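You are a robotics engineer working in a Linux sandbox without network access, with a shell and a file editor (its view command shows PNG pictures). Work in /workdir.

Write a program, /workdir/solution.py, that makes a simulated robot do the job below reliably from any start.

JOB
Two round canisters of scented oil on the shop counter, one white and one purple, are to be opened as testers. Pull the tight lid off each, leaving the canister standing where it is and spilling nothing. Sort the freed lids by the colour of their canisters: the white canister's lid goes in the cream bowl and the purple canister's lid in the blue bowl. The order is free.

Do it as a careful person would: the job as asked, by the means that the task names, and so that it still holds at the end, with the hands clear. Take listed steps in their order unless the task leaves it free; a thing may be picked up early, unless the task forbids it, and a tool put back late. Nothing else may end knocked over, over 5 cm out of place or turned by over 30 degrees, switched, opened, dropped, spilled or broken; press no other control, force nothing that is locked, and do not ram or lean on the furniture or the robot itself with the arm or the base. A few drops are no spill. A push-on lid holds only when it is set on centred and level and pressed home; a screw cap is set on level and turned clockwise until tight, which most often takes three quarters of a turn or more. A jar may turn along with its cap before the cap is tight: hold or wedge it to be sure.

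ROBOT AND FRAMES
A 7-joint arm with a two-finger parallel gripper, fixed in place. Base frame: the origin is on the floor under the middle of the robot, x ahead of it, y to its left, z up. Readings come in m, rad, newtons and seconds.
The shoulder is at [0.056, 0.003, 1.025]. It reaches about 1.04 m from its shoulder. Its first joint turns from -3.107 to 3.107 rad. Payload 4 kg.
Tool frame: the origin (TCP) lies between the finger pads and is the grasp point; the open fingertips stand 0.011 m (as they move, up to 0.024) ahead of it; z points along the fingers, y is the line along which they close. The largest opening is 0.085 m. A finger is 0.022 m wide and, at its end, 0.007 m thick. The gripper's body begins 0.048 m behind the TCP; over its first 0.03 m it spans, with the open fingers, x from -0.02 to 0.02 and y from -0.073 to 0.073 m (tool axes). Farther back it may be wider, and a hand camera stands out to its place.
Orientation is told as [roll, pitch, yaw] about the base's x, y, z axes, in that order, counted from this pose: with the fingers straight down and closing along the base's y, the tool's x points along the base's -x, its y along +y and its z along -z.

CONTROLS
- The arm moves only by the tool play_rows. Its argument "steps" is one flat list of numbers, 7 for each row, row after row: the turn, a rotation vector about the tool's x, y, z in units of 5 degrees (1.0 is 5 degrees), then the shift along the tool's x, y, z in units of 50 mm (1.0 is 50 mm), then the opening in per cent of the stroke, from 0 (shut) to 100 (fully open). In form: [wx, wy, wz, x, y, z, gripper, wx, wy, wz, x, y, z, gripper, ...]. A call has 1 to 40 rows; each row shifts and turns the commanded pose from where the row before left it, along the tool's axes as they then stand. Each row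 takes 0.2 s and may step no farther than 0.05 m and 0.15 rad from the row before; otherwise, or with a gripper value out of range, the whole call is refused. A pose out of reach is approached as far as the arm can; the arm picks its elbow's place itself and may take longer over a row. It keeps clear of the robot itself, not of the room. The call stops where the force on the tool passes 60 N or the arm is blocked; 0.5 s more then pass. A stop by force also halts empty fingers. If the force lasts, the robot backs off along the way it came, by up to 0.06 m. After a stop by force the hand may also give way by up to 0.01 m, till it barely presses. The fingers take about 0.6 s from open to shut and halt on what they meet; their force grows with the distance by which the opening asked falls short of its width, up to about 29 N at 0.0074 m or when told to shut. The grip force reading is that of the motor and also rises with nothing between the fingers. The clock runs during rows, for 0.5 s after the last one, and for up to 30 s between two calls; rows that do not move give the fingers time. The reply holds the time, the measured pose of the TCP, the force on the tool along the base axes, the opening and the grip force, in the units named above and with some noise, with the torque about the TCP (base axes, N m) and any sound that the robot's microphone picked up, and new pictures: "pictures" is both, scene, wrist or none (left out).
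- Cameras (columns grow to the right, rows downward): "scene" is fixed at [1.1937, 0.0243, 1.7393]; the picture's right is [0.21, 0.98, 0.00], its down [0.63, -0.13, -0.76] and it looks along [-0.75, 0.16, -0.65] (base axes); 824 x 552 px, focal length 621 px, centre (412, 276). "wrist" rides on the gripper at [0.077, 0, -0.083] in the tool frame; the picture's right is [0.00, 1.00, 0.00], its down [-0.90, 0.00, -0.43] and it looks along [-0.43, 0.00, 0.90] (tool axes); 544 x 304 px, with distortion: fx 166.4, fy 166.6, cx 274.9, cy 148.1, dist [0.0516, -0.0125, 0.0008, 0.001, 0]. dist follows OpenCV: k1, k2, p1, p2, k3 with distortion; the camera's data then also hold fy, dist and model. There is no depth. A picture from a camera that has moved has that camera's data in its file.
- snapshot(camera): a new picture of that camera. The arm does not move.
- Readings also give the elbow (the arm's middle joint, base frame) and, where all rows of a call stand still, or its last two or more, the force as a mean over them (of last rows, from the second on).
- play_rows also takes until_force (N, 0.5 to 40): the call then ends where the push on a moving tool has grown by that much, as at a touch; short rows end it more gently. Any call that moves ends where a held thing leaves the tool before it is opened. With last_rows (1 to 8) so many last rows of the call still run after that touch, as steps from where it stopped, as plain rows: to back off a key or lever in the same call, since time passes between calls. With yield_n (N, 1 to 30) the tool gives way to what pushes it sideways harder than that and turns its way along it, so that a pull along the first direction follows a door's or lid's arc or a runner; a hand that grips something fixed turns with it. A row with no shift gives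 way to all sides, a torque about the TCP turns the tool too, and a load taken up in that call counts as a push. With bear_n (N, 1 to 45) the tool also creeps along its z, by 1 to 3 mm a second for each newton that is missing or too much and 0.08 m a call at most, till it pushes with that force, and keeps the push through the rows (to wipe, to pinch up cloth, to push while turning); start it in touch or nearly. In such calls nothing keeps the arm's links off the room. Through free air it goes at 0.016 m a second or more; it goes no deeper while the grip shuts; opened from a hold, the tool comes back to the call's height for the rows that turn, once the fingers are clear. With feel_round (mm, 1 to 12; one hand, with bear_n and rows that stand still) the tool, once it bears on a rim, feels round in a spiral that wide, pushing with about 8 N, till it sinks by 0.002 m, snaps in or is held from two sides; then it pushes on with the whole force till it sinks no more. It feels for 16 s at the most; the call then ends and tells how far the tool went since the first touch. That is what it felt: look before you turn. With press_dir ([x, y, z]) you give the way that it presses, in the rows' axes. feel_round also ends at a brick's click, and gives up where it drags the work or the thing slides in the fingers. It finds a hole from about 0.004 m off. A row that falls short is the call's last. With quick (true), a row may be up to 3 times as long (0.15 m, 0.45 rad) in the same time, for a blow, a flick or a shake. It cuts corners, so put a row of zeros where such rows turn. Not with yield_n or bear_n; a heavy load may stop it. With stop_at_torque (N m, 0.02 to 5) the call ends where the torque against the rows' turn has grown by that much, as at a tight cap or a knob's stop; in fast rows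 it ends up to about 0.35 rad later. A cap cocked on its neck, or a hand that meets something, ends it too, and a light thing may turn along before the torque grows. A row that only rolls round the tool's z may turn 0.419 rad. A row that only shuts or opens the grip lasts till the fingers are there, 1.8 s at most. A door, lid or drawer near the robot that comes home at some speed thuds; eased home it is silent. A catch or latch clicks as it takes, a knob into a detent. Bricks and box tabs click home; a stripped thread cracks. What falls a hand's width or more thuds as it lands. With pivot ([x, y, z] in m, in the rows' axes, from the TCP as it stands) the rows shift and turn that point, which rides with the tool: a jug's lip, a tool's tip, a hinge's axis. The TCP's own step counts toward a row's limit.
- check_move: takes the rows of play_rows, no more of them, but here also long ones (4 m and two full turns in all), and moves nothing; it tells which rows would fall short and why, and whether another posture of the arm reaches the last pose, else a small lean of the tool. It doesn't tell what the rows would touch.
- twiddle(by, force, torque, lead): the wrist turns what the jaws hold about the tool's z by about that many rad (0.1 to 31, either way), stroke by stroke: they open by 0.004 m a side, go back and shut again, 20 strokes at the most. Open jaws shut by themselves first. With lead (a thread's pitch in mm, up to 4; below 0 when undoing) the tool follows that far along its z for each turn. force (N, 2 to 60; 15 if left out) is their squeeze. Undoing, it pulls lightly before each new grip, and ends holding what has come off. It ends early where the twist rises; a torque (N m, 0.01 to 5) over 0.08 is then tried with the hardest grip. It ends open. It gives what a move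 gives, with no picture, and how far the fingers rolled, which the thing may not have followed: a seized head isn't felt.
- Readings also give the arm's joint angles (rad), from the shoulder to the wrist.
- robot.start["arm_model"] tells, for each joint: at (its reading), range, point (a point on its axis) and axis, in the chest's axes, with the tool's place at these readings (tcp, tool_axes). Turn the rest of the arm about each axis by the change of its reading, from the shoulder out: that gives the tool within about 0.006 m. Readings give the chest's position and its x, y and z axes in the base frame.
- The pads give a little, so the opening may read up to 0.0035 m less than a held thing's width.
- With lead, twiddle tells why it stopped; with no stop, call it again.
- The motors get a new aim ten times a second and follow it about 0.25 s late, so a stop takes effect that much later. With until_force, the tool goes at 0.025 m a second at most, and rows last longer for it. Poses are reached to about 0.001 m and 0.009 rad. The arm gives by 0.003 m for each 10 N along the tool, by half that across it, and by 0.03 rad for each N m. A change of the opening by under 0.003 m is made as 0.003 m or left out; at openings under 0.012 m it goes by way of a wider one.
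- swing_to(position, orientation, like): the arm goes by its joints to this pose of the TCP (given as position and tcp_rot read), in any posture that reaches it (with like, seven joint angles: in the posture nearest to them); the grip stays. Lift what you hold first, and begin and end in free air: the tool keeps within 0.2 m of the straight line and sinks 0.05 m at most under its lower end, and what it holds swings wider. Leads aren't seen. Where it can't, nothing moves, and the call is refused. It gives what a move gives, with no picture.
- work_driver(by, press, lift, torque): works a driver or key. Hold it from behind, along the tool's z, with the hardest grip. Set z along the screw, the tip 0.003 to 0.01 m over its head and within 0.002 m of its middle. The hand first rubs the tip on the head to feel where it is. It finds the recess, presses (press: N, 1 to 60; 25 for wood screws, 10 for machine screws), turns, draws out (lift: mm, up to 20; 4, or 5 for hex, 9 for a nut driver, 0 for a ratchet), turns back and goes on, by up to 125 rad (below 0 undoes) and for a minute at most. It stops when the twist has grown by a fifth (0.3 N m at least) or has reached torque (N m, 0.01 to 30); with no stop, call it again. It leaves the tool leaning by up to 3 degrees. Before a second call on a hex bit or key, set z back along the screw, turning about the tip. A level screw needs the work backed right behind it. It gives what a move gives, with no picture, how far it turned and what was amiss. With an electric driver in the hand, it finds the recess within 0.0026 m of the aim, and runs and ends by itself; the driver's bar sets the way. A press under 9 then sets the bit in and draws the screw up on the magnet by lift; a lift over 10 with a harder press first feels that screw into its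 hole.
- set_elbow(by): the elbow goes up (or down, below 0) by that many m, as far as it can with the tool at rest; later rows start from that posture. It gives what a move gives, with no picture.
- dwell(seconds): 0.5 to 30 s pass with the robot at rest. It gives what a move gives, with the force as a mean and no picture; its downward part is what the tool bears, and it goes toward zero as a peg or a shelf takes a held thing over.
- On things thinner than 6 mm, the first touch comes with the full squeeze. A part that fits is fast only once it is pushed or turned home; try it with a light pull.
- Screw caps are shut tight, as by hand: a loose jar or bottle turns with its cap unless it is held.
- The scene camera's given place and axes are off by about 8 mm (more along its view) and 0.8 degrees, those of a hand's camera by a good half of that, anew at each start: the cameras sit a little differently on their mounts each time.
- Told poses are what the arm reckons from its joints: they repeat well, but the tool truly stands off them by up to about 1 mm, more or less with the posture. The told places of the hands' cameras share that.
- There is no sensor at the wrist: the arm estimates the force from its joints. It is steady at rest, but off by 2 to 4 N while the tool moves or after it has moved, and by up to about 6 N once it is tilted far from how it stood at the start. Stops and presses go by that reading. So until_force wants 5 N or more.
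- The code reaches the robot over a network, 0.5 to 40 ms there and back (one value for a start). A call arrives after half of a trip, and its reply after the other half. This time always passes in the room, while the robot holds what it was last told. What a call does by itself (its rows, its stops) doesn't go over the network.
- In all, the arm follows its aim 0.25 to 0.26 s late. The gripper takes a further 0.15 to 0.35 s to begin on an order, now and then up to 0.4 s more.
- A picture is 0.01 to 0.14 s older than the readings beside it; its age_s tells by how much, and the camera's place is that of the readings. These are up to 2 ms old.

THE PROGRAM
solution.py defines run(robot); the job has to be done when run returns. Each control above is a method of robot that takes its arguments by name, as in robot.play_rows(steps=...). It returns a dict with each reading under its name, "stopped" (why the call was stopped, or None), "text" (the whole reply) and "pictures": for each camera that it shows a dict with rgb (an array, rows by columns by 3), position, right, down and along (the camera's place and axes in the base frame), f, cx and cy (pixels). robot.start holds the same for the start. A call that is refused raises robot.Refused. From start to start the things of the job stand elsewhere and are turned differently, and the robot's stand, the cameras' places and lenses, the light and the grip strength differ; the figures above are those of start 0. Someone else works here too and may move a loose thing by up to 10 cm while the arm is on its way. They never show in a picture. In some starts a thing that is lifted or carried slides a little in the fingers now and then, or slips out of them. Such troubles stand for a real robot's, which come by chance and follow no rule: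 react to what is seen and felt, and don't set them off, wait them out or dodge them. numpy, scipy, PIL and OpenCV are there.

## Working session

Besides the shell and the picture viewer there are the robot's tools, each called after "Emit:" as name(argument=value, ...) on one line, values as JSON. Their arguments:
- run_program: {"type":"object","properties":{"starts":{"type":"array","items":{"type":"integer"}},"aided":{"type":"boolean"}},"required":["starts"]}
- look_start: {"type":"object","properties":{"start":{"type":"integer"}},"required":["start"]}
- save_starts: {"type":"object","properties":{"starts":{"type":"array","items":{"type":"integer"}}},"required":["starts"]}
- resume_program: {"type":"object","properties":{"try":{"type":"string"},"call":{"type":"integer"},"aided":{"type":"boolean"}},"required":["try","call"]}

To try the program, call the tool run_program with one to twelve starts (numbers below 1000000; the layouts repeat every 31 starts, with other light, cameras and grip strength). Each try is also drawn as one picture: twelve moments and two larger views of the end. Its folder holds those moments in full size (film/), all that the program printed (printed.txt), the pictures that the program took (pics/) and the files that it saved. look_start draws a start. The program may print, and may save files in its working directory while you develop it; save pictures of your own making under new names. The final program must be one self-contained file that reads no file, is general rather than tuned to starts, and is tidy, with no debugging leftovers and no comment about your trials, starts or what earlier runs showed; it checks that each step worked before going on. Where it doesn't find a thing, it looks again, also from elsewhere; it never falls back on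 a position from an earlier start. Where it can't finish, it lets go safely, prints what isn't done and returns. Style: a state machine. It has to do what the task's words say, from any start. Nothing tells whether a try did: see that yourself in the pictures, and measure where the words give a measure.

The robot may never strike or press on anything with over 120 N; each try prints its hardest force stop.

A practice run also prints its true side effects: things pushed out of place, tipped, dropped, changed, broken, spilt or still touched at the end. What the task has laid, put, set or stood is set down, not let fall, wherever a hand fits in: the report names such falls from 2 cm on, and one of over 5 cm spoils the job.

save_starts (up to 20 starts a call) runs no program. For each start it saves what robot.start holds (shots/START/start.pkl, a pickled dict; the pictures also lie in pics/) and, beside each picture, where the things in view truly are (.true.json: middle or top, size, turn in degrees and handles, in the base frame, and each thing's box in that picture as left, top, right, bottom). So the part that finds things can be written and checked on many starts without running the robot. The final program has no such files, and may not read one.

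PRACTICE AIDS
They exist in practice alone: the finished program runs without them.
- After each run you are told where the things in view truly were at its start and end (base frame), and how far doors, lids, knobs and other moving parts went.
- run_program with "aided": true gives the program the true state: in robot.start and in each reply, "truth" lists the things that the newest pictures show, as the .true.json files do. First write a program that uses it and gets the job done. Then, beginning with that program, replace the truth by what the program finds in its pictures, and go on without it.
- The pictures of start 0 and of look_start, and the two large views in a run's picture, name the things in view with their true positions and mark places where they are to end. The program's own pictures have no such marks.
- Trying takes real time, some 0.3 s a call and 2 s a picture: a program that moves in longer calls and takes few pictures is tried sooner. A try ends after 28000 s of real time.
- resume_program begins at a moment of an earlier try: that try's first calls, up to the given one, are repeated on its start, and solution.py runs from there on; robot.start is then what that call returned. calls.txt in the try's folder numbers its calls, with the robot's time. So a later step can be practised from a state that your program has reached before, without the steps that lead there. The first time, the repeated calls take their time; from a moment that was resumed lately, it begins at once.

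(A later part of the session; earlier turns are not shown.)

```bash
cd /workdir && sed -n 640,1081p solution.py
```

```text
        state = self.unfold
        while state is not None:
            state = state()

    # -- helpers

    @property
    def bowl(self):
        return BOWL_FOR[self.colour]

    def view(self, reading, camera):
        return View(reading, camera, self.offset[camera], self.held)

    def look(self, camera="wrist"):
        return self.view(self.arm.picture(camera), camera)

    def last_views(self):
        return [self.view(self.arm.reading, camera) for camera in ("wrist", "scene")]

    def worn_out(self, step, limit):
        """Count a try at a step; tell whether there have been too many."""
        key = (self.colour, step)
        self.tries[key] = self.tries.get(key, 0) + 1
        return self.tries[key] > limit

    def obstacles(self, but_at=None):
        """The counter and the things on it, except for a thing that stands at the given point."""
        rows = [[*place[:2], 0.01, CLUTTER_TOP] for place in self.clutter]
        rows.append([*self.arm.position[:2], 2.0, COUNTER - 0.015])
        for name, place in self.places.items():
            if but_at is None or apart(place, but_at) > 0.03:
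                rows.append([*place[:2], LID_RADIUS, LID_TOP] if name in BOWL_FOR
                            else [*place[:2], BOWL_RADIUS, BOWL_RIM])
        return np.array(rows)

    def travel(self, goal, height, step=0.03):
        """Go up, across and down to a pose, as low as is clear from the given height on.
        Where the joints do not allow that, swing there high over everything."""
        arm, obstacles = self.arm, self.obstacles()
        for extra in (0.0, 0.03, 0.06, 0.09):
            ends = [pose.moved(z=max(pose.position[2], height + extra)) for pose in (arm.pose, goal)]
            across = between(*[(pose.position, pose.axes) for pose in ends], 0.025, 0.15)
            if min(clearance(*point, obstacles, self.held) for point in across) > 0.012:
                break
        if arm.can_move(*ends, goal) and arm.move(*ends, goal, step=step) and not arm.wound_up:
            return True
        if self.held is not None and not arm.holding:
            return False
        arm.move(arm.pose.moved(z=SURVEY_HEIGHT))
        return (arm.position[2] > HOVER_HEIGHT and arm.swing(goal.moved(z=SURVEY_HEIGHT))
                and arm.move(ends[1], goal, step=step))

    def observe(self, known):
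        """Look with both cameras, update the places and return the names of the things seen."""
        self.arm.picture("both")
        near, far = ({name: place for name, place in find_things(view, known).items()
                      if name != self.colour or not self.looked_in_vain(place)} for view in self.last_views())
        shifts = [near[name] - far[name] for name in near if name in far and apart(near[name], far[name]) < 0.05]
        shift = np.median(shifts, axis=0) if shifts else np.zeros(3)
        self.offset["scene"] = self.offset["scene"] + shift
        seen = {name: place + shift for name, place in far.items()} | near
        self.settle(seen)
        return set(seen) & set(self.places)

    def settle(self, seen):
        """Take over the places seen, but none that is far from all the rest."""
        middle = np.median(list((seen | self.places).values()) or [SHOULDER], axis=0)
        self.places |= {name: place for name, place in seen.items()
                        if name not in self.freed and apart(place, middle) < MOST_SPREAD}

    def notice_moves(self, view):
        """Take over the places of the things that a view shows shifted to a spot that was free."""
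        for name, place in find_things(view, self.places).items():
            room = {other: apart(place, old) for other, old in self.places.items()}
            if room.pop(name, 0) > 0.025 and min(room.values()) > 0.06:
                self.settle({name: place})

    def survey_pose(self, point, swivel=0.0):
        """A high pose from which the hand's camera overlooks a point and its surroundings."""
        distance = np.clip(apart(point, SHOULDER) - 0.24, 0.36, 0.55)
        azimuth = bearing(point) + swivel
        position = at_height(SHOULDER + distance * heading(azimuth), SURVEY_HEIGHT)
        return Pose(position, azimuth, np.radians(40)).moved()

    def bowl_lookout(self):
        """A pose over the bowl, drawn back so far that the held lid leaves the far rim in sight."""
        height, camera = 0.047, self.drop.axes @ HAND_CAMERA
        overhang = -camera @ heading(self.drop.azimuth) * height / camera[2]
        return self.drop.moved(back=0.025 + 1.3 * max(overhang, 0), z=BOWL_RIM + height)

    def middle(self):
        return np.mean(list(self.places.values()) or [self.arm.position], axis=0)

    def search(self, wanted, point, known):
        """Look from one place after another until all the wanted things have been seen."""
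        wanted = set(wanted)
        for swivel in SURVEY_SWIVELS:
            self.travel(self.survey_pose(point, swivel), SURVEY_HEIGHT)
            wanted -= self.observe(known)
            if not wanted:
                return True
        return False

    def sight_lid(self, within):
        """The lid that is being dealt with, as the hand's camera finds it now, or None."""
        if self.colour in self.freed:
            lid = find_leaning_lid(self.look(), self.lid, within)
            return lid if lid is not None and self.may_rest_at(lid) else None
        lids = [lid.centre for lid in find_lids(self.look(), LID_TOP, self.lid, within, HAND_SHADE)]
        return min(lids, key=lambda lid: apart(lid, self.lid), default=None)

    def stray_lid(self, view):
        """Where a view shows the freed lid: on its canister, in its bowl or elsewhere on the counter."""
        lids = [find_leaning_lid(view, at_height(self.places[self.colour], LID_TOP + 0.005), 0.04),
                find_leaning_lid(view, at_height(self.places[self.bowl], BOWL_RIM), 0.05)]
        lids += [lid.centre for lid in find_loose_lids(view, LID_TOP_ON_COUNTER, SHOULDER, 1.0)]
        for lid in lids:
            if (lid is not None and not self.looked_in_vain(lid)
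                    and all(apart(lid, self.places[BOWL_FOR[colour]]) > BOWL_RADIUS for colour in self.done)):
                return lid
        return None

    def looked_in_vain(self, place):
        """Whether the hand has been over a place twice without finding the lid there."""
        return sum(apart(place, miss) < 0.03 for miss in self.misses) >= 2

    def may_rest_at(self, lid):
        """Whether the counter, a canister or a bowl is there to bear a lid."""
        return lid[2] < LID_TOP_ON_COUNTER + 0.015 or any(apart(lid, place) < 0.06 for place in self.places.values())

    def in_bowl(self, lid):
        return lid is not None and apart(lid, self.places[self.bowl]) < 0.025 and lid[2] < BOWL_RIM + 0.015

    def open_hand(self):
        self.arm.set_gap(STROKE)
        self.held = None

    def give_up(self, reason):
        self.failed[self.colour] = reason
        return self.choose

    # -- states: getting ready

    def unfold(self):
        """Lift the hand out of the clutter and turn it so that its camera is on top."""
        arm = self.arm
        self.settle(find_things(self.view(arm.reading, "scene"), {}))
        start, axes, azimuth = arm.position, arm.axes, bearing(arm.position)
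        across = np.cross(heading(azimuth), UP)
        outwards = max(0.42 - apart(start, SHOULDER), 0.0) * heading(azimuth)
        arm.move((at_height(start, max(start[2], SURVEY_HEIGHT - 0.14)), axes),
                 (at_height(start, SURVEY_HEIGHT - 0.06), turn(0.38 * across) @ axes),
                 (at_height(start + outwards, SURVEY_HEIGHT), turn(0.6 * across) @ axes))
        if arm.position[2] > SURVEY_HEIGHT - 0.04:
            for point in (self.middle(), arm.position):
                if arm.swing(self.survey_pose(point)) or (arm.unwind() and arm.swing(self.survey_pose(point))):
                    return self.survey
        self.failed = dict.fromkeys(BOWL_FOR, "the hand could not be raised and turned")
        return self.report

    def survey(self):
        """Find the canisters, the bowls and the clutter."""
        everything = {*BOWL_FOR, *BOWL_FOR.values()}
        self.search(everything - set(self.places), self.middle(), {})
        if apart(self.survey_pose(self.middle()).position, self.arm.position) > 0.08:
            self.search([], self.middle(), self.places)
        self.clutter = find_clutter(self.last_views(), self.places.values())
        return self.choose

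    def choose(self):
        """Take the nearer of the canisters that are left."""
        left = [colour for colour in BOWL_FOR if colour not in self.done and colour not in self.failed]
        if not left:
            return self.park
        self.colour = min(left, key=lambda c: apart(self.places[c], SHOULDER) if c in self.places else np.inf)
        if self.colour not in self.places or self.bowl not in self.places:
            return self.give_up("the canister or its bowl was not found")
        self.lid = at_height(self.places[self.colour], LID_TOP)
        self.arm.popped = False
        self.misses = []
        return self.hover

    # -- states: taking a lid off

    def hover(self):
        """Plan the grasp, go above the lid and find it again from there."""
        if self.worn_out("hover", 16):
            return self.give_up("the hand could not be set round the lid")
        bowl = self.places[self.bowl]
        tilt = Pose(bowl, bearing(bowl), LEAST_TILT).moved(z=RELEASE_HEIGHT + 0.015).tilt
        self.grasp = choose_pose(self.lid + GRIP_OVER_TOP * UP, self.obstacles(but_at=self.lid), tilt)
        if self.grasp is None:
            return self.give_up("the hand cannot get at the lid")
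        arrived = self.travel(self.grasp.moved(back=0.06, z=HOVER_HEIGHT), HOVER_HEIGHT)
        lid = self.sight_lid(0.03) if arrived else None
        if lid is None:
            self.misses.append(self.lid)
            return self.find_lost_lid if self.colour in self.freed else self.find_moved_canister
        shift, self.lid = np.linalg.norm(lid - self.lid), lid
        if self.colour not in self.freed:
            self.places[self.colour] = lid
        elif self.in_bowl(lid):
            self.done.add(self.colour)
            return self.choose
        if shift > 0.015:
            return self.hover
        return self.reach if self.calibrated else self.calibrate

    def calibrate(self):
        """Find how the camera sits on the hand: only its offset turns when the hand rolls over the lid."""
        arm = self.arm
        position, axes = arm.position, arm.axes
        design, measured = [], []
        for roll in (0.8, -0.8, 0.0):
            arm.move((position, axes @ turn([0, 0, roll])))
            view = self.look()
            lids = find_lids(view, LID_TOP, self.lid, 0.03, HAND_SHADE)
            if not lids:
                return self.find_moved_canister
            measured.append(placed_by_size(view, lids[0]))
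            design.append(np.hstack([np.eye(3)[:, :2], -pose_of(arm.reading)[1]]))
        design, measured = np.vstack(design), np.ravel(np.array(measured) - LID_TOP * UP)
        solution = np.linalg.lstsq(design, measured, rcond=None)[0]
        if np.abs(design @ solution - measured).max() < 0.004:
            self.offset["wrist"] = solution[2:]
            self.calibrated = True
        return self.hover

    def reach(self):
        """Come down round the lid, measuring it once more from close by."""
        arm = self.arm
        self.grasp.position = self.lid + GRIP_OVER_TOP * UP
        if self.colour in self.freed:
            arm.move(self.grasp.moved(back=0.012, z=CARRY_HEIGHT))
            arm.move(self.grasp.moved(back=0.012, z=self.lid[2] + 0.045), step=0.005, until_force=8)
        else:
            arm.move(self.grasp.moved(back=0.012, z=self.lid[2] + 0.032), step=0.02)
        lid = self.sight_lid(0.015)
        if lid is None or apart(lid, self.lid) > 0.008:
            return self.hover
        self.lid = lid
        self.grasp.position = self.lid + GRIP_OVER_TOP * UP
        arm.move(self.grasp.moved(z=arm.position[2] - 0.01), self.grasp, step=0.005, until_force=8)
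        if arm.position[2] > self.grasp.position[2] + 0.004:
            return self.hover
        lid = self.sight_lid(0.03)      # the hand's shadow may hide the lid's edge here: then the grip tells
        return self.hover if lid is not None and apart(lid, self.lid) > 0.005 else self.grip

    def grip(self):
        arm = self.arm
        arm.set_gap(GRIP_GAP)
        if not arm.holding:
            self.open_hand()
            return self.hover
        outline = np.vstack([ring(self.lid - depth * UP, LID_RADIUS + 0.002, ANGLES[::3])
                             for depth in (0, LID_HEIGHT)])
        self.held = (outline - arm.position) @ arm.axes
        return self.lift if self.colour in self.freed else self.pry

    def pry(self):
        """Lever the lid off: lean the canister a little and draw its foot slowly over the counter
        while the hand goes from a light press to a light pull, and back, until the lid pops."""
        arm = self.arm
        position, axes = arm.position, arm.axes
        forward = heading(self.grasp.azimuth)

        def leaning(side, shift, lift):
            return position + shift * np.cross(UP, forward) + lift * UP, turn(side * PRY_LEAN * forward) @ axes

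        for side, start, end in PRY_STROKES:
            arm.move(leaning(side, -side * PRY_DRAG, start), step=0.004, twist=0.03)
            if arm.holding and not arm.popped:
                arm.move(leaning(side, side * PRY_DRAG, end), step=PRY_STEP)
            if arm.popped or not arm.holding:
                break
        if arm.holding:
            arm.move((position + (0.003 if arm.popped else 0.0) * UP, axes), step=0.004, twist=0.03)
        if arm.popped:
            self.freed.add(self.colour)
        if self.colour not in self.freed:
            return self.let_go
        return self.lift if arm.holding else self.find_lost_lid

    def lift(self):
        """Draw the lid up, making sure at first that the canister stays behind."""
        arm = self.arm
        if apart(self.lid, self.places[self.colour]) < 0.02:
            before = self.look("scene")
            self.notice_moves(before)
            arm.rise(FIRST_LIFT, step=0.005)
            if arm.holding and canister_rose(before, self.look("scene"), self.lid, FIRST_LIFT):
                arm.move(self.grasp, step=0.004)
                arm.popped = False
                return self.let_go if self.worn_out("pry", 3) else self.pry
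        if arm.holding:
            arm.move(self.grasp.moved(z=self.lid[2] + 0.023), self.grasp.moved(z=CARRY_HEIGHT), step=0.012)
        return self.carry if arm.holding else self.find_lost_lid

    # -- states: laying it in its bowl

    def carry(self):
        """Bring the lid over its bowl and find the rim there, beyond the lid."""
        arm, place = self.arm, self.places[self.bowl]
        self.drop = choose_pose(at_height(place, RELEASE_HEIGHT), self.obstacles(but_at=place), self.grasp.tilt)
        if self.drop is None or self.worn_out("carry", 10):
            return self.put_back
        arrived = self.travel(self.bowl_lookout(), CARRY_HEIGHT, step=0.025)
        rim = find_bowl(self.look(), self.bowl, place, 0.13, least_seen=0.25) if arrived else None
        if not arm.holding:
            return self.find_lost_lid
        if rim is None:     # a bowl that has twice been found again from elsewhere is only hidden by the lid
            return self.set_down if arrived and self.worn_out("rim", 2) else self.find_moved_bowl
        self.places[self.bowl] = rim
        return self.set_down if apart(rim, place) < 0.012 else self.carry

    def set_down(self):
        """Lower the lid into the bowl, and see that the rim is all round it."""
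        arm, place = self.arm, self.places[self.bowl]
        self.drop.position = at_height(place, RELEASE_HEIGHT)
        arm.move(self.drop.moved(z=BOWL_RIM + 0.037), step=0.015)
        if arm.holding and not arm.move(self.drop, step=0.005, until_force=7) and arm.holding:
            arm.rise(0.002)
        rims = find_rims(self.look(), self.bowl, place, 0.02, least_seen=0.25)
        if not arm.holding:
            return self.find_lost_lid
        inside = any(apart(rim.centre, place) < 0.008 for rim in rims) and arm.position[2] < RELEASE_HEIGHT + 0.014
        return self.release if inside or self.worn_out("set down", 2) else self.carry

    def release(self):
        """Open the fingers just enough and draw them out of the bowl."""
        self.arm.set_gap(RELEASE_GAP)
        self.held = None
        self.arm.rise(0.03, step=0.007)
        return self.check

    def check(self):
        """See that the lid has stayed behind and lies in its bowl."""
        arm = self.arm
        arm.picture("both")
        view, scene = self.last_views()
        if self.in_bowl(find_leaning_lid(view, at_height(self.places[self.bowl], LID_TOP_IN_BOWL), 0.025)):
            self.open_hand()
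            self.done.add(self.colour)
            self.notice_moves(scene)
            return self.choose
        lid = find_leaning_lid(view, arm.position - GRIP_OVER_TOP * UP, 0.02)
        if lid is not None and lid[2] > arm.position[2] - 0.02 and not self.worn_out("release", 2):
            return self.unwedge
        return self.find_lost_lid

    # -- states: mending

    def find_moved_canister(self):
        """The canister is not where it was: look the counter over again."""
        others = {name: place for name, place in self.places.items() if name != self.colour}
        if not self.search([self.colour], self.lid, others):
            return self.give_up("the canister was not found again")
        self.lid = at_height(self.places[self.colour], LID_TOP)
        return self.hover

    def let_go(self):
        """The lid has stayed on: release it and begin again."""
        self.open_hand()
        return self.give_up("the lid would not come off") if self.worn_out("pry", 3) else self.hover

    def find_moved_bowl(self):
        """The bowl is not where it was: look for it from over the counter, the lid still in hand."""
        others = [place for name, place in self.places.items() if name != self.bowl]
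        for spot in [self.arm.position, (self.places[self.bowl] + self.middle()) / 2] + others:
            self.travel(Pose(spot, bearing(spot), 0.1).moved(z=CARRY_HEIGHT + 0.02), CARRY_HEIGHT)
            if not self.arm.holding:
                return self.find_lost_lid
            if self.bowl in self.observe(self.places):
                return self.carry
        return self.put_back

    def unwedge(self):
        """The lid has come up with the open fingers: go back down, grip it afresh and let go a little higher."""
        self.arm.move(self.drop, step=0.005, until_force=7)
        self.arm.set_gap(GRIP_GAP)
        self.arm.rise(0.005)
        return self.release

    def find_lost_lid(self):
        """The lid has left the hand: look for it from over its canister and its bowl, then from high up."""
        arm, canister, bowl = self.arm, self.places[self.colour], self.places[self.bowl]
        arm.move(arm.pose.moved(z=max(arm.position[2], CARRY_HEIGHT)), step=0.012)
        self.open_hand()
        if self.worn_out("find", 8):
            return self.give_up("the lid could not be picked up again")
        lookouts = [choose_pose(at_height(place, HOVER_HEIGHT), self.obstacles(), LEAST_TILT)
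                    for place in sorted([canister, bowl], key=lambda place: apart(place, arm.position))]
        lookouts = [pose.moved(back=0.06) for pose in lookouts if pose is not None]
        for pose in lookouts + [self.survey_pose((canister + bowl) / 2, swivel) for swivel in SURVEY_SWIVELS]:
            self.travel(pose, HOVER_HEIGHT)
            self.observe(self.places)
            for view in self.last_views():
                lid = self.stray_lid(view)
                if lid is not None:
                    self.lid = lid
                    return self.hover
        return self.give_up("the lid was lost")

    def put_back(self):
        """The lid cannot be brought to its bowl: lay it back where it was taken from."""
        arm, reason = self.arm, "it could not be brought there"
        if self.travel(self.grasp.moved(z=self.grasp.position[2] + 0.025), CARRY_HEIGHT):
            arm.move(self.grasp, step=0.005, until_force=7)
        if not arm.holding or np.linalg.norm(arm.position - self.grasp.position) < LID_HEIGHT:
            self.open_hand()
            return self.give_up(reason)
        if not self.worn_out("put back", 2):
            return self.put_back
        self.failed |= {colour: "the hand is not free" for colour in BOWL_FOR if colour not in self.done}
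        self.failed[self.colour] = reason + ", and it is still held for want of a safe place to lay it"
        return self.report

    # -- states: ending

    def park(self):
        """Take the hand clear and see that each lid still lies in its bowl."""
        self.travel(self.survey_pose(self.middle()), HOVER_HEIGHT)
        self.observe(self.places)
        views = self.last_views()
        for colour in sorted(self.done):
            self.colour = colour
            there = any(find_loose_lids(view, LID_TOP_IN_BOWL, self.places[self.bowl], 0.03) for view in views)
            if not there and not self.worn_out("park", 1):
                self.done.remove(colour)
                return self.find_lost_lid
        return self.report

    def report(self):
        for colour, reason in self.failed.items():
            print(f"Not done: the {colour} canister's lid is not in the {BOWL_FOR[colour]} bowl ({reason}).")
        if not self.failed:
            print("Both canisters are open and each lid lies in its bowl.")
        return None


def run(robot):
    Job(robot).run()
```

Emit:
run_program(starts=[93000,93001,93004,93005,93006,93007,93008,93009,93010,93011,93012,93013])

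```text
start 93000: the program ran to its end; ended at 133 s after 75 calls; force stops 0; side effects: canister lid was let fall 2 cm into its place; picture: runs/039_start93000/film.png
truly, at the start (base frame, m): lidded canister middle [0.699, 0.199, 1.128], turned -36.0 degrees; canister lid middle [0.699, 0.199, 1.173], turned -36.0 degrees; mixing bowl middle [0.73, -0.011, 1.104], turned -148.0 degrees; lidded canister middle [0.624, 0.385, 1.128], turned -49.0 degrees; canister lid middle [0.624, 0.385, 1.173], turned -49.0 degrees; mixing bowl middle [0.529, 0.132, 1.104], turned -15.0 degrees
truly, at the end (base frame, m): lidded canister middle [0.7, 0.198, 1.128], turned -38.0 degrees; canister lid middle [0.728, -0.011, 1.108], turned -50.0 degrees; mixing bowl middle [0.73, -0.011, 1.104], turned -148.0 degrees; lidded canister middle [0.625, 0.385, 1.128], turned -45.0 degrees; canister lid middle [0.527, 0.131, 1.107], turned -65.0 degrees; mixing bowl middle [0.529, 0.132, 1.104], turned -15.0 degrees; marker cap middle [0.438, 0.388, 1.206], turned 135.0 degrees; marker cap middle [0.419, 0.406, 1.206], turned 135.0 degrees; marker pen middle [0.419, 0.406, 1.151], turned 135.0 degrees; pen pot middle [0.427, 0.397, 1.135], turned 125.0 degrees; marker cap middle [0.403, 0.498, 1.27], turned 135.0 degrees; marker cap middle [0.498, 0.469, 1.206], turned 135.0 degrees; marker cap middle [0.479, 0.488, 1.206], turned 135.0 degrees; marker pen middle [0.497, 0.469, 1.151], turned 135.0 degrees
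Both canisters are open and each lid lies in its bowl.

start 93001: the program ran to its end; ended at 103 s after 67 calls; force stops 0; side effects: none; picture: runs/039_start93001/film.png
truly, at the start (base frame, m): lidded canister middle [0.745, 0.26, 1.128], turned -19.0 degrees; canister lid middle [0.745, 0.26, 1.173], turned -19.0 degrees; mixing bowl middle [0.765, 0.006, 1.104], turned 150.0 degrees; lidded canister middle [0.53, 0.297, 1.128], turned 43.0 degrees; canister lid middle [0.53, 0.297, 1.173], turned 43.0 degrees; mixing bowl middle [0.6, 0.148, 1.104], turned -124.0 degrees; small glass middle [0.918, 0.034, 1.119], turned 135.0 degrees
truly, at the end (base frame, m): lidded canister middle [0.746, 0.261, 1.128], turned -20.0 degrees; canister lid middle [0.763, 0.005, 1.108], turned -47.0 degrees; mixing bowl middle [0.765, 0.006, 1.104], turned 150.0 degrees; lidded canister middle [0.531, 0.299, 1.128], turned 42.0 degrees; canister lid middle [0.599, 0.147, 1.107], turned 28.0 degrees; mixing bowl middle [0.6, 0.148, 1.104], turned -124.0 degrees; marker cap middle [0.501, 0.381, 1.206], turned 135.0 degrees; marker cap middle [0.483, 0.399, 1.206], turned 135.0 degrees; marker pen middle [0.501, 0.38, 1.151], turned 135.0 degrees; marker pen middle [0.482, 0.399, 1.151], turned 135.0 degrees; pen pot middle [0.491, 0.39, 1.135], turned 125.0 degrees; marker cap middle [0.468, 0.492, 1.27], turned 135.0 degrees; marker cap middle [0.561, 0.462, 1.206], turned 135.0 degrees; marker cap middle [0.543, 0.481, 1.206], turned 135.0 degrees; marker pen middle [0.476, 0.501, 1.183], turned 135.0 degrees; marker pen middle [0.561, 0.462, 1.151], turned 135.0 degrees
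Both canisters are open and each lid lies in its bowl.

start 93004: the program ran to its end; ended at 128 s after 81 calls; force stops 0; side effects: none; picture: runs/039_start93004/film.png
truly, at the start (base frame, m): lidded canister middle [0.499, 0.154, 1.128], turned -30.0 degrees; canister lid middle [0.499, 0.154, 1.173], turned -30.0 degrees; mixing bowl middle [0.583, 0.342, 1.104], turned -145.0 degrees; lidded canister middle [0.66, -0.034, 1.128], turned 95.0 degrees; canister lid middle [0.66, -0.034, 1.173], turned 95.0 degrees; mixing bowl middle [0.762, 0.186, 1.104], turned -153.0 degrees; marker pen middle [0.793, -0.115, 1.151], turned -45.0 degrees; marker cap middle [0.793, -0.115, 1.206], turned -45.0 degrees; pen pot middle [0.803, -0.124, 1.129], turned -55.0 degrees; marker cap middle [0.811, -0.133, 1.206], turned -45.0 degrees; pen pot middle [0.873, -0.18, 1.129], turned -55.0 degrees; pen pot middle [0.863, -0.043, 1.135], turned -55.0 degrees; marker cap middle [0.853, -0.034, 1.206], turned -45.0 degrees; marker pen middle [0.879, -0.153, 1.183], turned -45.0 degrees; marker pen middle [0.881, -0.188, 1.151], turned -45.0 degrees; marker cap middle [0.871, -0.052, 1.206], turned -45.0 degrees
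truly, at the end (base frame, m): lidded canister middle [0.5, 0.156, 1.128], turned -31.0 degrees; canister lid middle [0.582, 0.343, 1.107], turned -20.0 degrees; mixing bowl middle [0.583, 0.342, 1.104], turned -145.0 degrees; lidded canister middle [0.661, -0.033, 1.128], turned 94.0 degrees; canister lid middle [0.76, 0.188, 1.108], turned 115.0 degrees; mixing bowl middle [0.762, 0.186, 1.104], turned -153.0 degrees; small glass middle [0.436, 0.313, 1.119], turned -45.0 degrees
Both canisters are open and each lid lies in its bowl.

start 93005: the program ran to its end; ended at 104 s after 67 calls; force stops 0; side effects: none; picture: runs/039_start93005/film.png
truly, at the start (base frame, m): lidded canister middle [0.606, 0.168, 1.128], turned 135.0 degrees; canister lid middle [0.606, 0.168, 1.173], turned 135.0 degrees; mixing bowl middle [0.657, -0.049, 1.104], turned -46.0 degrees; lidded canister middle [0.595, 0.308, 1.128], turned 17.0 degrees; canister lid middle [0.595, 0.308, 1.173], turned 17.0 degrees; mixing bowl middle [0.455, 0.071, 1.104], turned -123.0 degrees; small glass middle [0.806, -0.078, 1.119], turned 135.0 degrees; marker cap middle [0.389, 0.269, 1.206], turned 135.0 degrees; pen pot middle [0.379, 0.279, 1.135], turned 125.0 degrees; marker pen middle [0.371, 0.287, 1.151], turned 135.0 degrees; marker cap middle [0.371, 0.288, 1.206], turned 135.0 degrees; marker pen middle [0.449, 0.35, 1.151], turned 135.0 degrees
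truly, at the end (base frame, m): lidded canister middle [0.607, 0.169, 1.128], turned 134.0 degrees; canister lid middle [0.656, -0.049, 1.107], turned 113.0 degrees; mixing bowl middle [0.657, -0.049, 1.104], turned -46.0 degrees; lidded canister middle [0.596, 0.309, 1.128], turned 16.0 degrees; canister lid middle [0.455, 0.07, 1.108], turned -3.0 degrees; mixing bowl middle [0.455, 0.071, 1.104], turned -123.0 degrees; marker cap middle [0.389, 0.269, 1.206], turned 135.0 degrees; marker cap middle [0.371, 0.288, 1.206], turned 135.0 degrees; marker cap middle [0.355, 0.379, 1.27], turned 135.0 degrees; marker pen middle [0.371, 0.287, 1.151], turned 135.0 degrees; marker cap middle [0.45, 0.351, 1.206], turned 135.0 degrees; pen pot middle [0.379, 0.279, 1.135], turned 125.0 degrees; marker cap middle [0.431, 0.369, 1.206], turned 135.0 degrees; marker pen middle [0.449, 0.35, 1.151], turned 135.0 degrees; marker pen middle [0.363, 0.388, 1.183], turned 135.0 degrees; marker pen middle [0.431, 0.368, 1.151], turned 135.0 degrees
Both canisters are open and each lid lies in its bowl.

start 93006: the program ran to its end; ended at 112 s after 69 calls; force stops 0; side effects: none; picture: runs/039_start93006/film.png
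truly, at the start (base frame, m): lidded canister middle [0.662, 0.242, 1.128], turned -13.0 degrees; canister lid middle [0.662, 0.242, 1.173], turned -13.0 degrees; mixing bowl middle [0.744, 0.076, 1.104], turned 58.0 degrees; lidded canister middle [0.581, 0.408, 1.128], turned -133.0 degrees; canister lid middle [0.581, 0.408, 1.173], turned -133.0 degrees; mixing bowl middle [0.494, 0.168, 1.104], turned -116.0 degrees; kraft gift box middle [0.813, -0.035, 1.135], turned 135.0 degrees
truly, at the end (base frame, m): lidded canister middle [0.664, 0.24, 1.128], turned -12.0 degrees; canister lid middle [0.745, 0.076, 1.108], turned -27.0 degrees; mixing bowl middle [0.744, 0.076, 1.104], turned 58.0 degrees; lidded canister middle [0.582, 0.409, 1.128], turned -135.0 degrees; canister lid middle [0.493, 0.166, 1.108], turned -149.0 degrees; mixing bowl middle [0.494, 0.168, 1.104], turned -116.0 degrees; marker cap middle [0.445, 0.504, 1.206], turned 135.0 degrees; marker cap middle [0.426, 0.522, 1.206], turned 135.0 degrees
Both canisters are open and each lid lies in its bowl.

start 93007: the program ran to its end; ended at 111 s after 69 calls; force stops 0; side effects: none; picture: runs/039_start93007/film.png
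truly, at the start (base frame, m): lidded canister middle [0.376, 0.658, 1.128], turned -169.0 degrees; canister lid middle [0.376, 0.658, 1.173], turned -169.0 degrees; mixing bowl middle [0.5, 0.404, 1.104], turned 180.0 degrees; lidded canister middle [0.193, 0.611, 1.128], turned 5.0 degrees; canister lid middle [0.193, 0.611, 1.173], turned 5.0 degrees; mixing bowl middle [0.359, 0.369, 1.104], turned 87.0 degrees
truly, at the end (base frame, m): lidded canister middle [0.375, 0.659, 1.128], turned -168.0 degrees; canister lid middle [0.499, 0.404, 1.108], turned 172.0 degrees; mixing bowl middle [0.5, 0.404, 1.104], turned -180.0 degrees; lidded canister middle [0.191, 0.612, 1.128], turned 4.0 degrees; canister lid middle [0.358, 0.368, 1.107], turned -22.0 degrees; mixing bowl middle [0.359, 0.369, 1.104], turned 87.0 degrees; marker cap middle [0.085, 0.475, 1.206], turned -180.0 degrees; marker cap middle [0.059, 0.475, 1.206], turned -180.0 degrees; marker pen middle [0.059, 0.474, 1.151], turned -180.0 degrees; pen pot middle [0.071, 0.474, 1.135], turned 170.0 degrees; marker cap middle [-0.017, 0.529, 1.27], turned 180.0 degrees; marker cap middle [0.07, 0.575, 1.206], turned -180.0 degrees; marker cap middle [0.044, 0.575, 1.206], turned -180.0 degrees; marker pen middle [0.07, 0.574, 1.151], turned -180.0 degrees; marker pen middle [-0.018, 0.54, 1.183], turned 180.0 degrees; marker pen middle [0.044, 0.574, 1.151], turned -180.0 degrees
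Both canisters are open and each lid lies in its bowl.

start 93008: the program ran to its end; ended at 103 s after 67 calls; force stops 0; side effects: none; picture: runs/039_start93008/film.png
truly, at the start (base frame, m): lidded canister middle [0.452, 0.165, 1.128], turned -107.0 degrees; canister lid middle [0.452, 0.165, 1.173], turned -107.0 degrees; mixing bowl middle [0.578, 0.341, 1.104], turned -45.0 degrees; lidded canister middle [0.67, 0.036, 1.128], turned -55.0 degrees; canister lid middle [0.67, 0.036, 1.173], turned -55.0 degrees; mixing bowl middle [0.727, 0.277, 1.104], turned -166.0 degrees; marker pen middle [0.762, -0.083, 1.151], turned -45.0 degrees; pen pot middle [0.772, -0.093, 1.129], turned -55.0 degrees; marker cap middle [0.762, -0.084, 1.206], turned -45.0 degrees; marker pen middle [0.781, -0.102, 1.151], turned -45.0 degrees; marker cap middle [0.78, -0.102, 1.206], turned -45.0 degrees; pen pot middle [0.841, -0.148, 1.129], turned -55.0 degrees; pen pot middle [0.832, -0.012, 1.135], turned -55.0 degrees; marker cap middle [0.822, -0.003, 1.206], turned -45.0 degrees; marker pen middle [0.847, -0.121, 1.183], turned -45.0 degrees; marker pen middle [0.849, -0.156, 1.151], turned -45.0 degrees
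truly, at the end (base frame, m): lidded canister middle [0.452, 0.167, 1.128], turned -105.0 degrees; canister lid middle [0.579, 0.341, 1.107], turned -97.0 degrees; mixing bowl middle [0.578, 0.341, 1.104], turned -45.0 degrees; lidded canister middle [0.67, 0.037, 1.128], turned -56.0 degrees; canister lid middle [0.727, 0.278, 1.107], turned -36.0 degrees; mixing bowl middle [0.727, 0.277, 1.104], turned -166.0 degrees; small glass middle [0.405, 0.344, 1.119], turned -45.0 degrees
Both canisters are open and each lid lies in its bowl.

start 93009: the program ran to its end; ended at 103 s after 67 calls; force stops 0; side effects: none; picture: runs/039_start93009/film.png
truly, at the start (base frame, m): lidded canister middle [0.797, 0.093, 1.128], turned 136.0 degrees; canister lid middle [0.797, 0.093, 1.173], turned 136.0 degrees; mixing bowl middle [0.818, -0.172, 1.104], turned 166.0 degrees; lidded canister middle [0.61, 0.185, 1.128], turned -13.0 degrees; canister lid middle [0.61, 0.185, 1.173], turned -13.0 degrees; mixing bowl middle [0.571, -0.005, 1.104], turned 164.0 degrees; pen pot middle [0.518, 0.288, 1.135], turned 125.0 degrees; marker cap middle [0.529, 0.278, 1.206], turned 135.0 degrees; marker cap middle [0.51, 0.297, 1.206], turned 135.0 degrees; marker pen middle [0.503, 0.397, 1.183], turned 135.0 degrees; pen pot middle [0.579, 0.368, 1.129], turned 125.0 degrees; marker cap middle [0.59, 0.359, 1.206], turned 135.0 degrees; marker cap middle [0.495, 0.388, 1.27], turned 135.0 degrees; marker cap middle [0.571, 0.377, 1.206], turned 135.0 degrees; pen pot middle [0.51, 0.424, 1.129], turned 125.0 degrees; marker pen middle [0.501, 0.432, 1.151], turned 135.0 degrees
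truly, at the end (base frame, m): lidded canister middle [0.797, 0.094, 1.128], turned 134.0 degrees; canister lid middle [0.817, -0.172, 1.107], turned 114.0 degrees; mixing bowl middle [0.818, -0.172, 1.104], turned 166.0 degrees; lidded canister middle [0.61, 0.186, 1.128], turned -13.0 degrees; canister lid middle [0.571, -0.005, 1.108], turned -32.0 degrees; mixing bowl middle [0.571, -0.005, 1.104], turned 164.0 degrees; marker cap middle [0.529, 0.278, 1.206], turned 135.0 degrees; marker cap middle [0.51, 0.297, 1.206], turned 135.0 degrees; marker pen middle [0.528, 0.278, 1.151], turned 135.0 degrees; marker pen middle [0.51, 0.296, 1.151], turned 135.0 degrees; pen pot middle [0.518, 0.288, 1.135], turned 125.0 degrees; marker cap middle [0.495, 0.388, 1.27], turned 135.0 degrees; marker cap middle [0.59, 0.359, 1.206], turned 135.0 degrees; marker cap middle [0.571, 0.377, 1.206], turned 135.0 degrees; marker pen middle [0.503, 0.397, 1.183], turned 135.0 degrees; marker pen middle [0.589, 0.359, 1.151], turned 135.0 degrees
Both canisters are open and each lid lies in its bowl.

start 93010: the program ran to its end; ended at 116 s after 69 calls; force stops 0; side effects: none; picture: runs/039_start93010/film.png
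truly, at the start (base frame, m): lidded canister middle [0.549, -0.318, 1.128], turned 99.0 degrees; canister lid middle [0.549, -0.318, 1.173], turned 99.0 degrees; mixing bowl middle [0.422, -0.445, 1.104], turned 172.0 degrees; lidded canister middle [0.593, -0.109, 1.128], turned -22.0 degrees; canister lid middle [0.593, -0.109, 1.173], turned -22.0 degrees; mixing bowl middle [0.365, -0.185, 1.104], turned 76.0 degrees; marker pen middle [0.448, -0.009, 1.151], turned 90.0 degrees; pen pot middle [0.448, -0.021, 1.135], turned 80.0 degrees; marker cap middle [0.449, -0.009, 1.206], turned 90.0 degrees; marker cap middle [0.449, -0.035, 1.206], turned 90.0 degrees; marker pen middle [0.515, 0.068, 1.183], turned 90.0 degrees; marker pen middle [0.548, 0.006, 1.151], turned 90.0 degrees; pen pot middle [0.548, -0.006, 1.129], turned 80.0 degrees; pen pot middle [0.538, 0.082, 1.129], turned 80.0 degrees; marker pen middle [0.548, -0.02, 1.151], turned 90.0 degrees; marker cap middle [0.549, 0.006, 1.206], turned 90.0 degrees
truly, at the end (base frame, m): lidded canister middle [0.549, -0.32, 1.128], turned 97.0 degrees; canister lid middle [0.421, -0.445, 1.108], turned 82.0 degrees; mixing bowl middle [0.422, -0.445, 1.104], turned 172.0 degrees; lidded canister middle [0.594, -0.104, 1.128], turned -22.0 degrees; canister lid middle [0.364, -0.185, 1.107], turned -129.0 degrees; mixing bowl middle [0.365, -0.185, 1.104], turned 76.0 degrees; marker cap middle [0.449, -0.035, 1.206], turned 90.0 degrees; marker cap middle [0.449, -0.009, 1.206], turned 90.0 degrees; marker cap middle [0.549, -0.02, 1.206], turned 90.0 degrees; marker cap middle [0.503, 0.067, 1.27], turned 90.0 degrees; marker pen middle [0.448, -0.009, 1.151], turned 90.0 degrees; pen pot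 middle [0.448, -0.021, 1.135], turned 80.0 degrees; marker cap middle [0.549, 0.006, 1.206], turned 90.0 degrees; marker pen middle [0.548, -0.02, 1.151], turned 90.0 degrees; marker pen middle [0.548, 0.006, 1.151], turned 90.0 degrees; marker pen middle [0.515, 0.068, 1.183], turned 90.0 degrees
Both canisters are open and each lid lies in its bowl.

start 93011: the program ran to its end; ended at 110 s after 69 calls; force stops 0; side effects: none; picture: runs/039_start93011/film.png
truly, at the start (base frame, m): lidded canister middle [0.397, 0.671, 1.128], turned -6.0 degrees; canister lid middle [0.397, 0.671, 1.173], turned -6.0 degrees; mixing bowl middle [0.42, 0.531, 1.104], turned -143.0 degrees; lidded canister middle [0.255, 0.648, 1.128], turned 30.0 degrees; canister lid middle [0.255, 0.648, 1.173], turned 30.0 degrees; mixing bowl middle [0.329, 0.37, 1.104], turned -12.0 degrees
truly, at the end (base frame, m): lidded canister middle [0.396, 0.672, 1.128], turned -6.0 degrees; canister lid middle [0.42, 0.531, 1.107], turned -15.0 degrees; mixing bowl middle [0.42, 0.531, 1.104], turned -143.0 degrees; lidded canister middle [0.254, 0.65, 1.128], turned 31.0 degrees; canister lid middle [0.328, 0.37, 1.107], turned 13.0 degrees; mixing bowl middle [0.329, 0.37, 1.104], turned -12.0 degrees; marker cap middle [0.122, 0.571, 1.206], turned -180.0 degrees; marker cap middle [0.096, 0.571, 1.206], turned -180.0 degrees; marker pen middle [0.122, 0.57, 1.151], turned -180.0 degrees; marker pen middle [0.096, 0.57, 1.151], turned -180.0 degrees; pen pot middle [0.108, 0.57, 1.135], turned 170.0 degrees; marker cap middle [0.02, 0.625, 1.27], turned 180.0 degrees; marker cap middle [0.107, 0.671, 1.206], turned -180.0 degrees; marker cap middle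 [0.081, 0.671, 1.206], turned -180.0 degrees; marker pen middle [0.019, 0.636, 1.183], turned 180.0 degrees; marker pen middle [0.107, 0.67, 1.151], turned -180.0 degrees
Both canisters are open and each lid lies in its bowl.

start 93012: the program ran to its end; ended at 113 s after 69 calls; force stops 0; side effects: none; picture: runs/039_start93012/film.png
truly, at the start (base frame, m): lidded canister middle [0.775, 0.083, 1.128], turned 130.0 degrees; canister lid middle [0.775, 0.083, 1.173], turned 130.0 degrees; mixing bowl middle [0.578, -0.07, 1.104], turned 90.0 degrees; lidded canister middle [0.757, 0.272, 1.128], turned -134.0 degrees; canister lid middle [0.757, 0.272, 1.173], turned -134.0 degrees; mixing bowl middle [0.537, 0.257, 1.104], turned 136.0 degrees; kraft gift box middle [0.55, -0.2, 1.135], turned 90.0 degrees; small glass middle [0.72, -0.116, 1.119], turned 90.0 degrees; marker cap middle [0.671, 0.423, 1.206], turned 90.0 degrees; pen pot middle [0.67, 0.437, 1.135], turned 80.0 degrees; kraft gift box middle [0.55, -0.3, 1.135], turned 90.0 degrees
truly, at the end (base frame, m): lidded canister middle [0.776, 0.083, 1.128], turned 130.0 degrees; canister lid middle [0.577, -0.07, 1.107], turned 118.0 degrees; mixing bowl middle [0.578, -0.07, 1.104], turned 90.0 degrees; lidded canister middle [0.759, 0.271, 1.128], turned -133.0 degrees; canister lid middle [0.536, 0.256, 1.107], turned -124.0 degrees; mixing bowl middle [0.537, 0.257, 1.104], turned 136.0 degrees; kraft gift box middle [0.55, -0.2, 1.135], turned 90.0 degrees; small glass middle [0.72, -0.116, 1.119], turned 90.0 degrees
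Both canisters are open and each lid lies in its bowl.

start 93013: the program ran to its end; ended at 104 s after 67 calls; force stops 0; side effects: none; picture: runs/039_start93013/film.png
truly, at the start (base frame, m): lidded canister middle [0.463, 0.156, 1.128], turned 49.0 degrees; canister lid middle [0.463, 0.156, 1.173], turned 49.0 degrees; mixing bowl middle [0.598, 0.362, 1.104], turned 123.0 degrees; lidded canister middle [0.709, 0.035, 1.128], turned 42.0 degrees; canister lid middle [0.709, 0.035, 1.173], turned 42.0 degrees; mixing bowl middle [0.742, 0.257, 1.104], turned 144.0 degrees; pen pot middle [0.756, -0.077, 1.129], turned -55.0 degrees; marker cap middle [0.745, -0.068, 1.206], turned -45.0 degrees; marker cap middle [0.764, -0.086, 1.206], turned -45.0 degrees; pen pot middle [0.816, 0.004, 1.135], turned -55.0 degrees; marker cap middle [0.806, 0.014, 1.206], turned -45.0 degrees; marker cap middle [0.824, -0.005, 1.206], turned -45.0 degrees
truly, at the end (base frame, m): lidded canister middle [0.464, 0.158, 1.128], turned 49.0 degrees; canister lid middle [0.599, 0.362, 1.108], turned 62.0 degrees; mixing bowl middle [0.598, 0.362, 1.104], turned 123.0 degrees; lidded canister middle [0.71, 0.036, 1.128], turned 42.0 degrees; canister lid middle [0.742, 0.257, 1.107], turned 63.0 degrees; mixing bowl middle [0.742, 0.257, 1.104], turned 144.0 degrees; small glass middle [0.389, 0.361, 1.119], turned -45.0 degrees; marker cap middle [0.745, -0.068, 1.206], turned -45.0 degrees
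Both canisters are open and each lid lies in its bowl.
```

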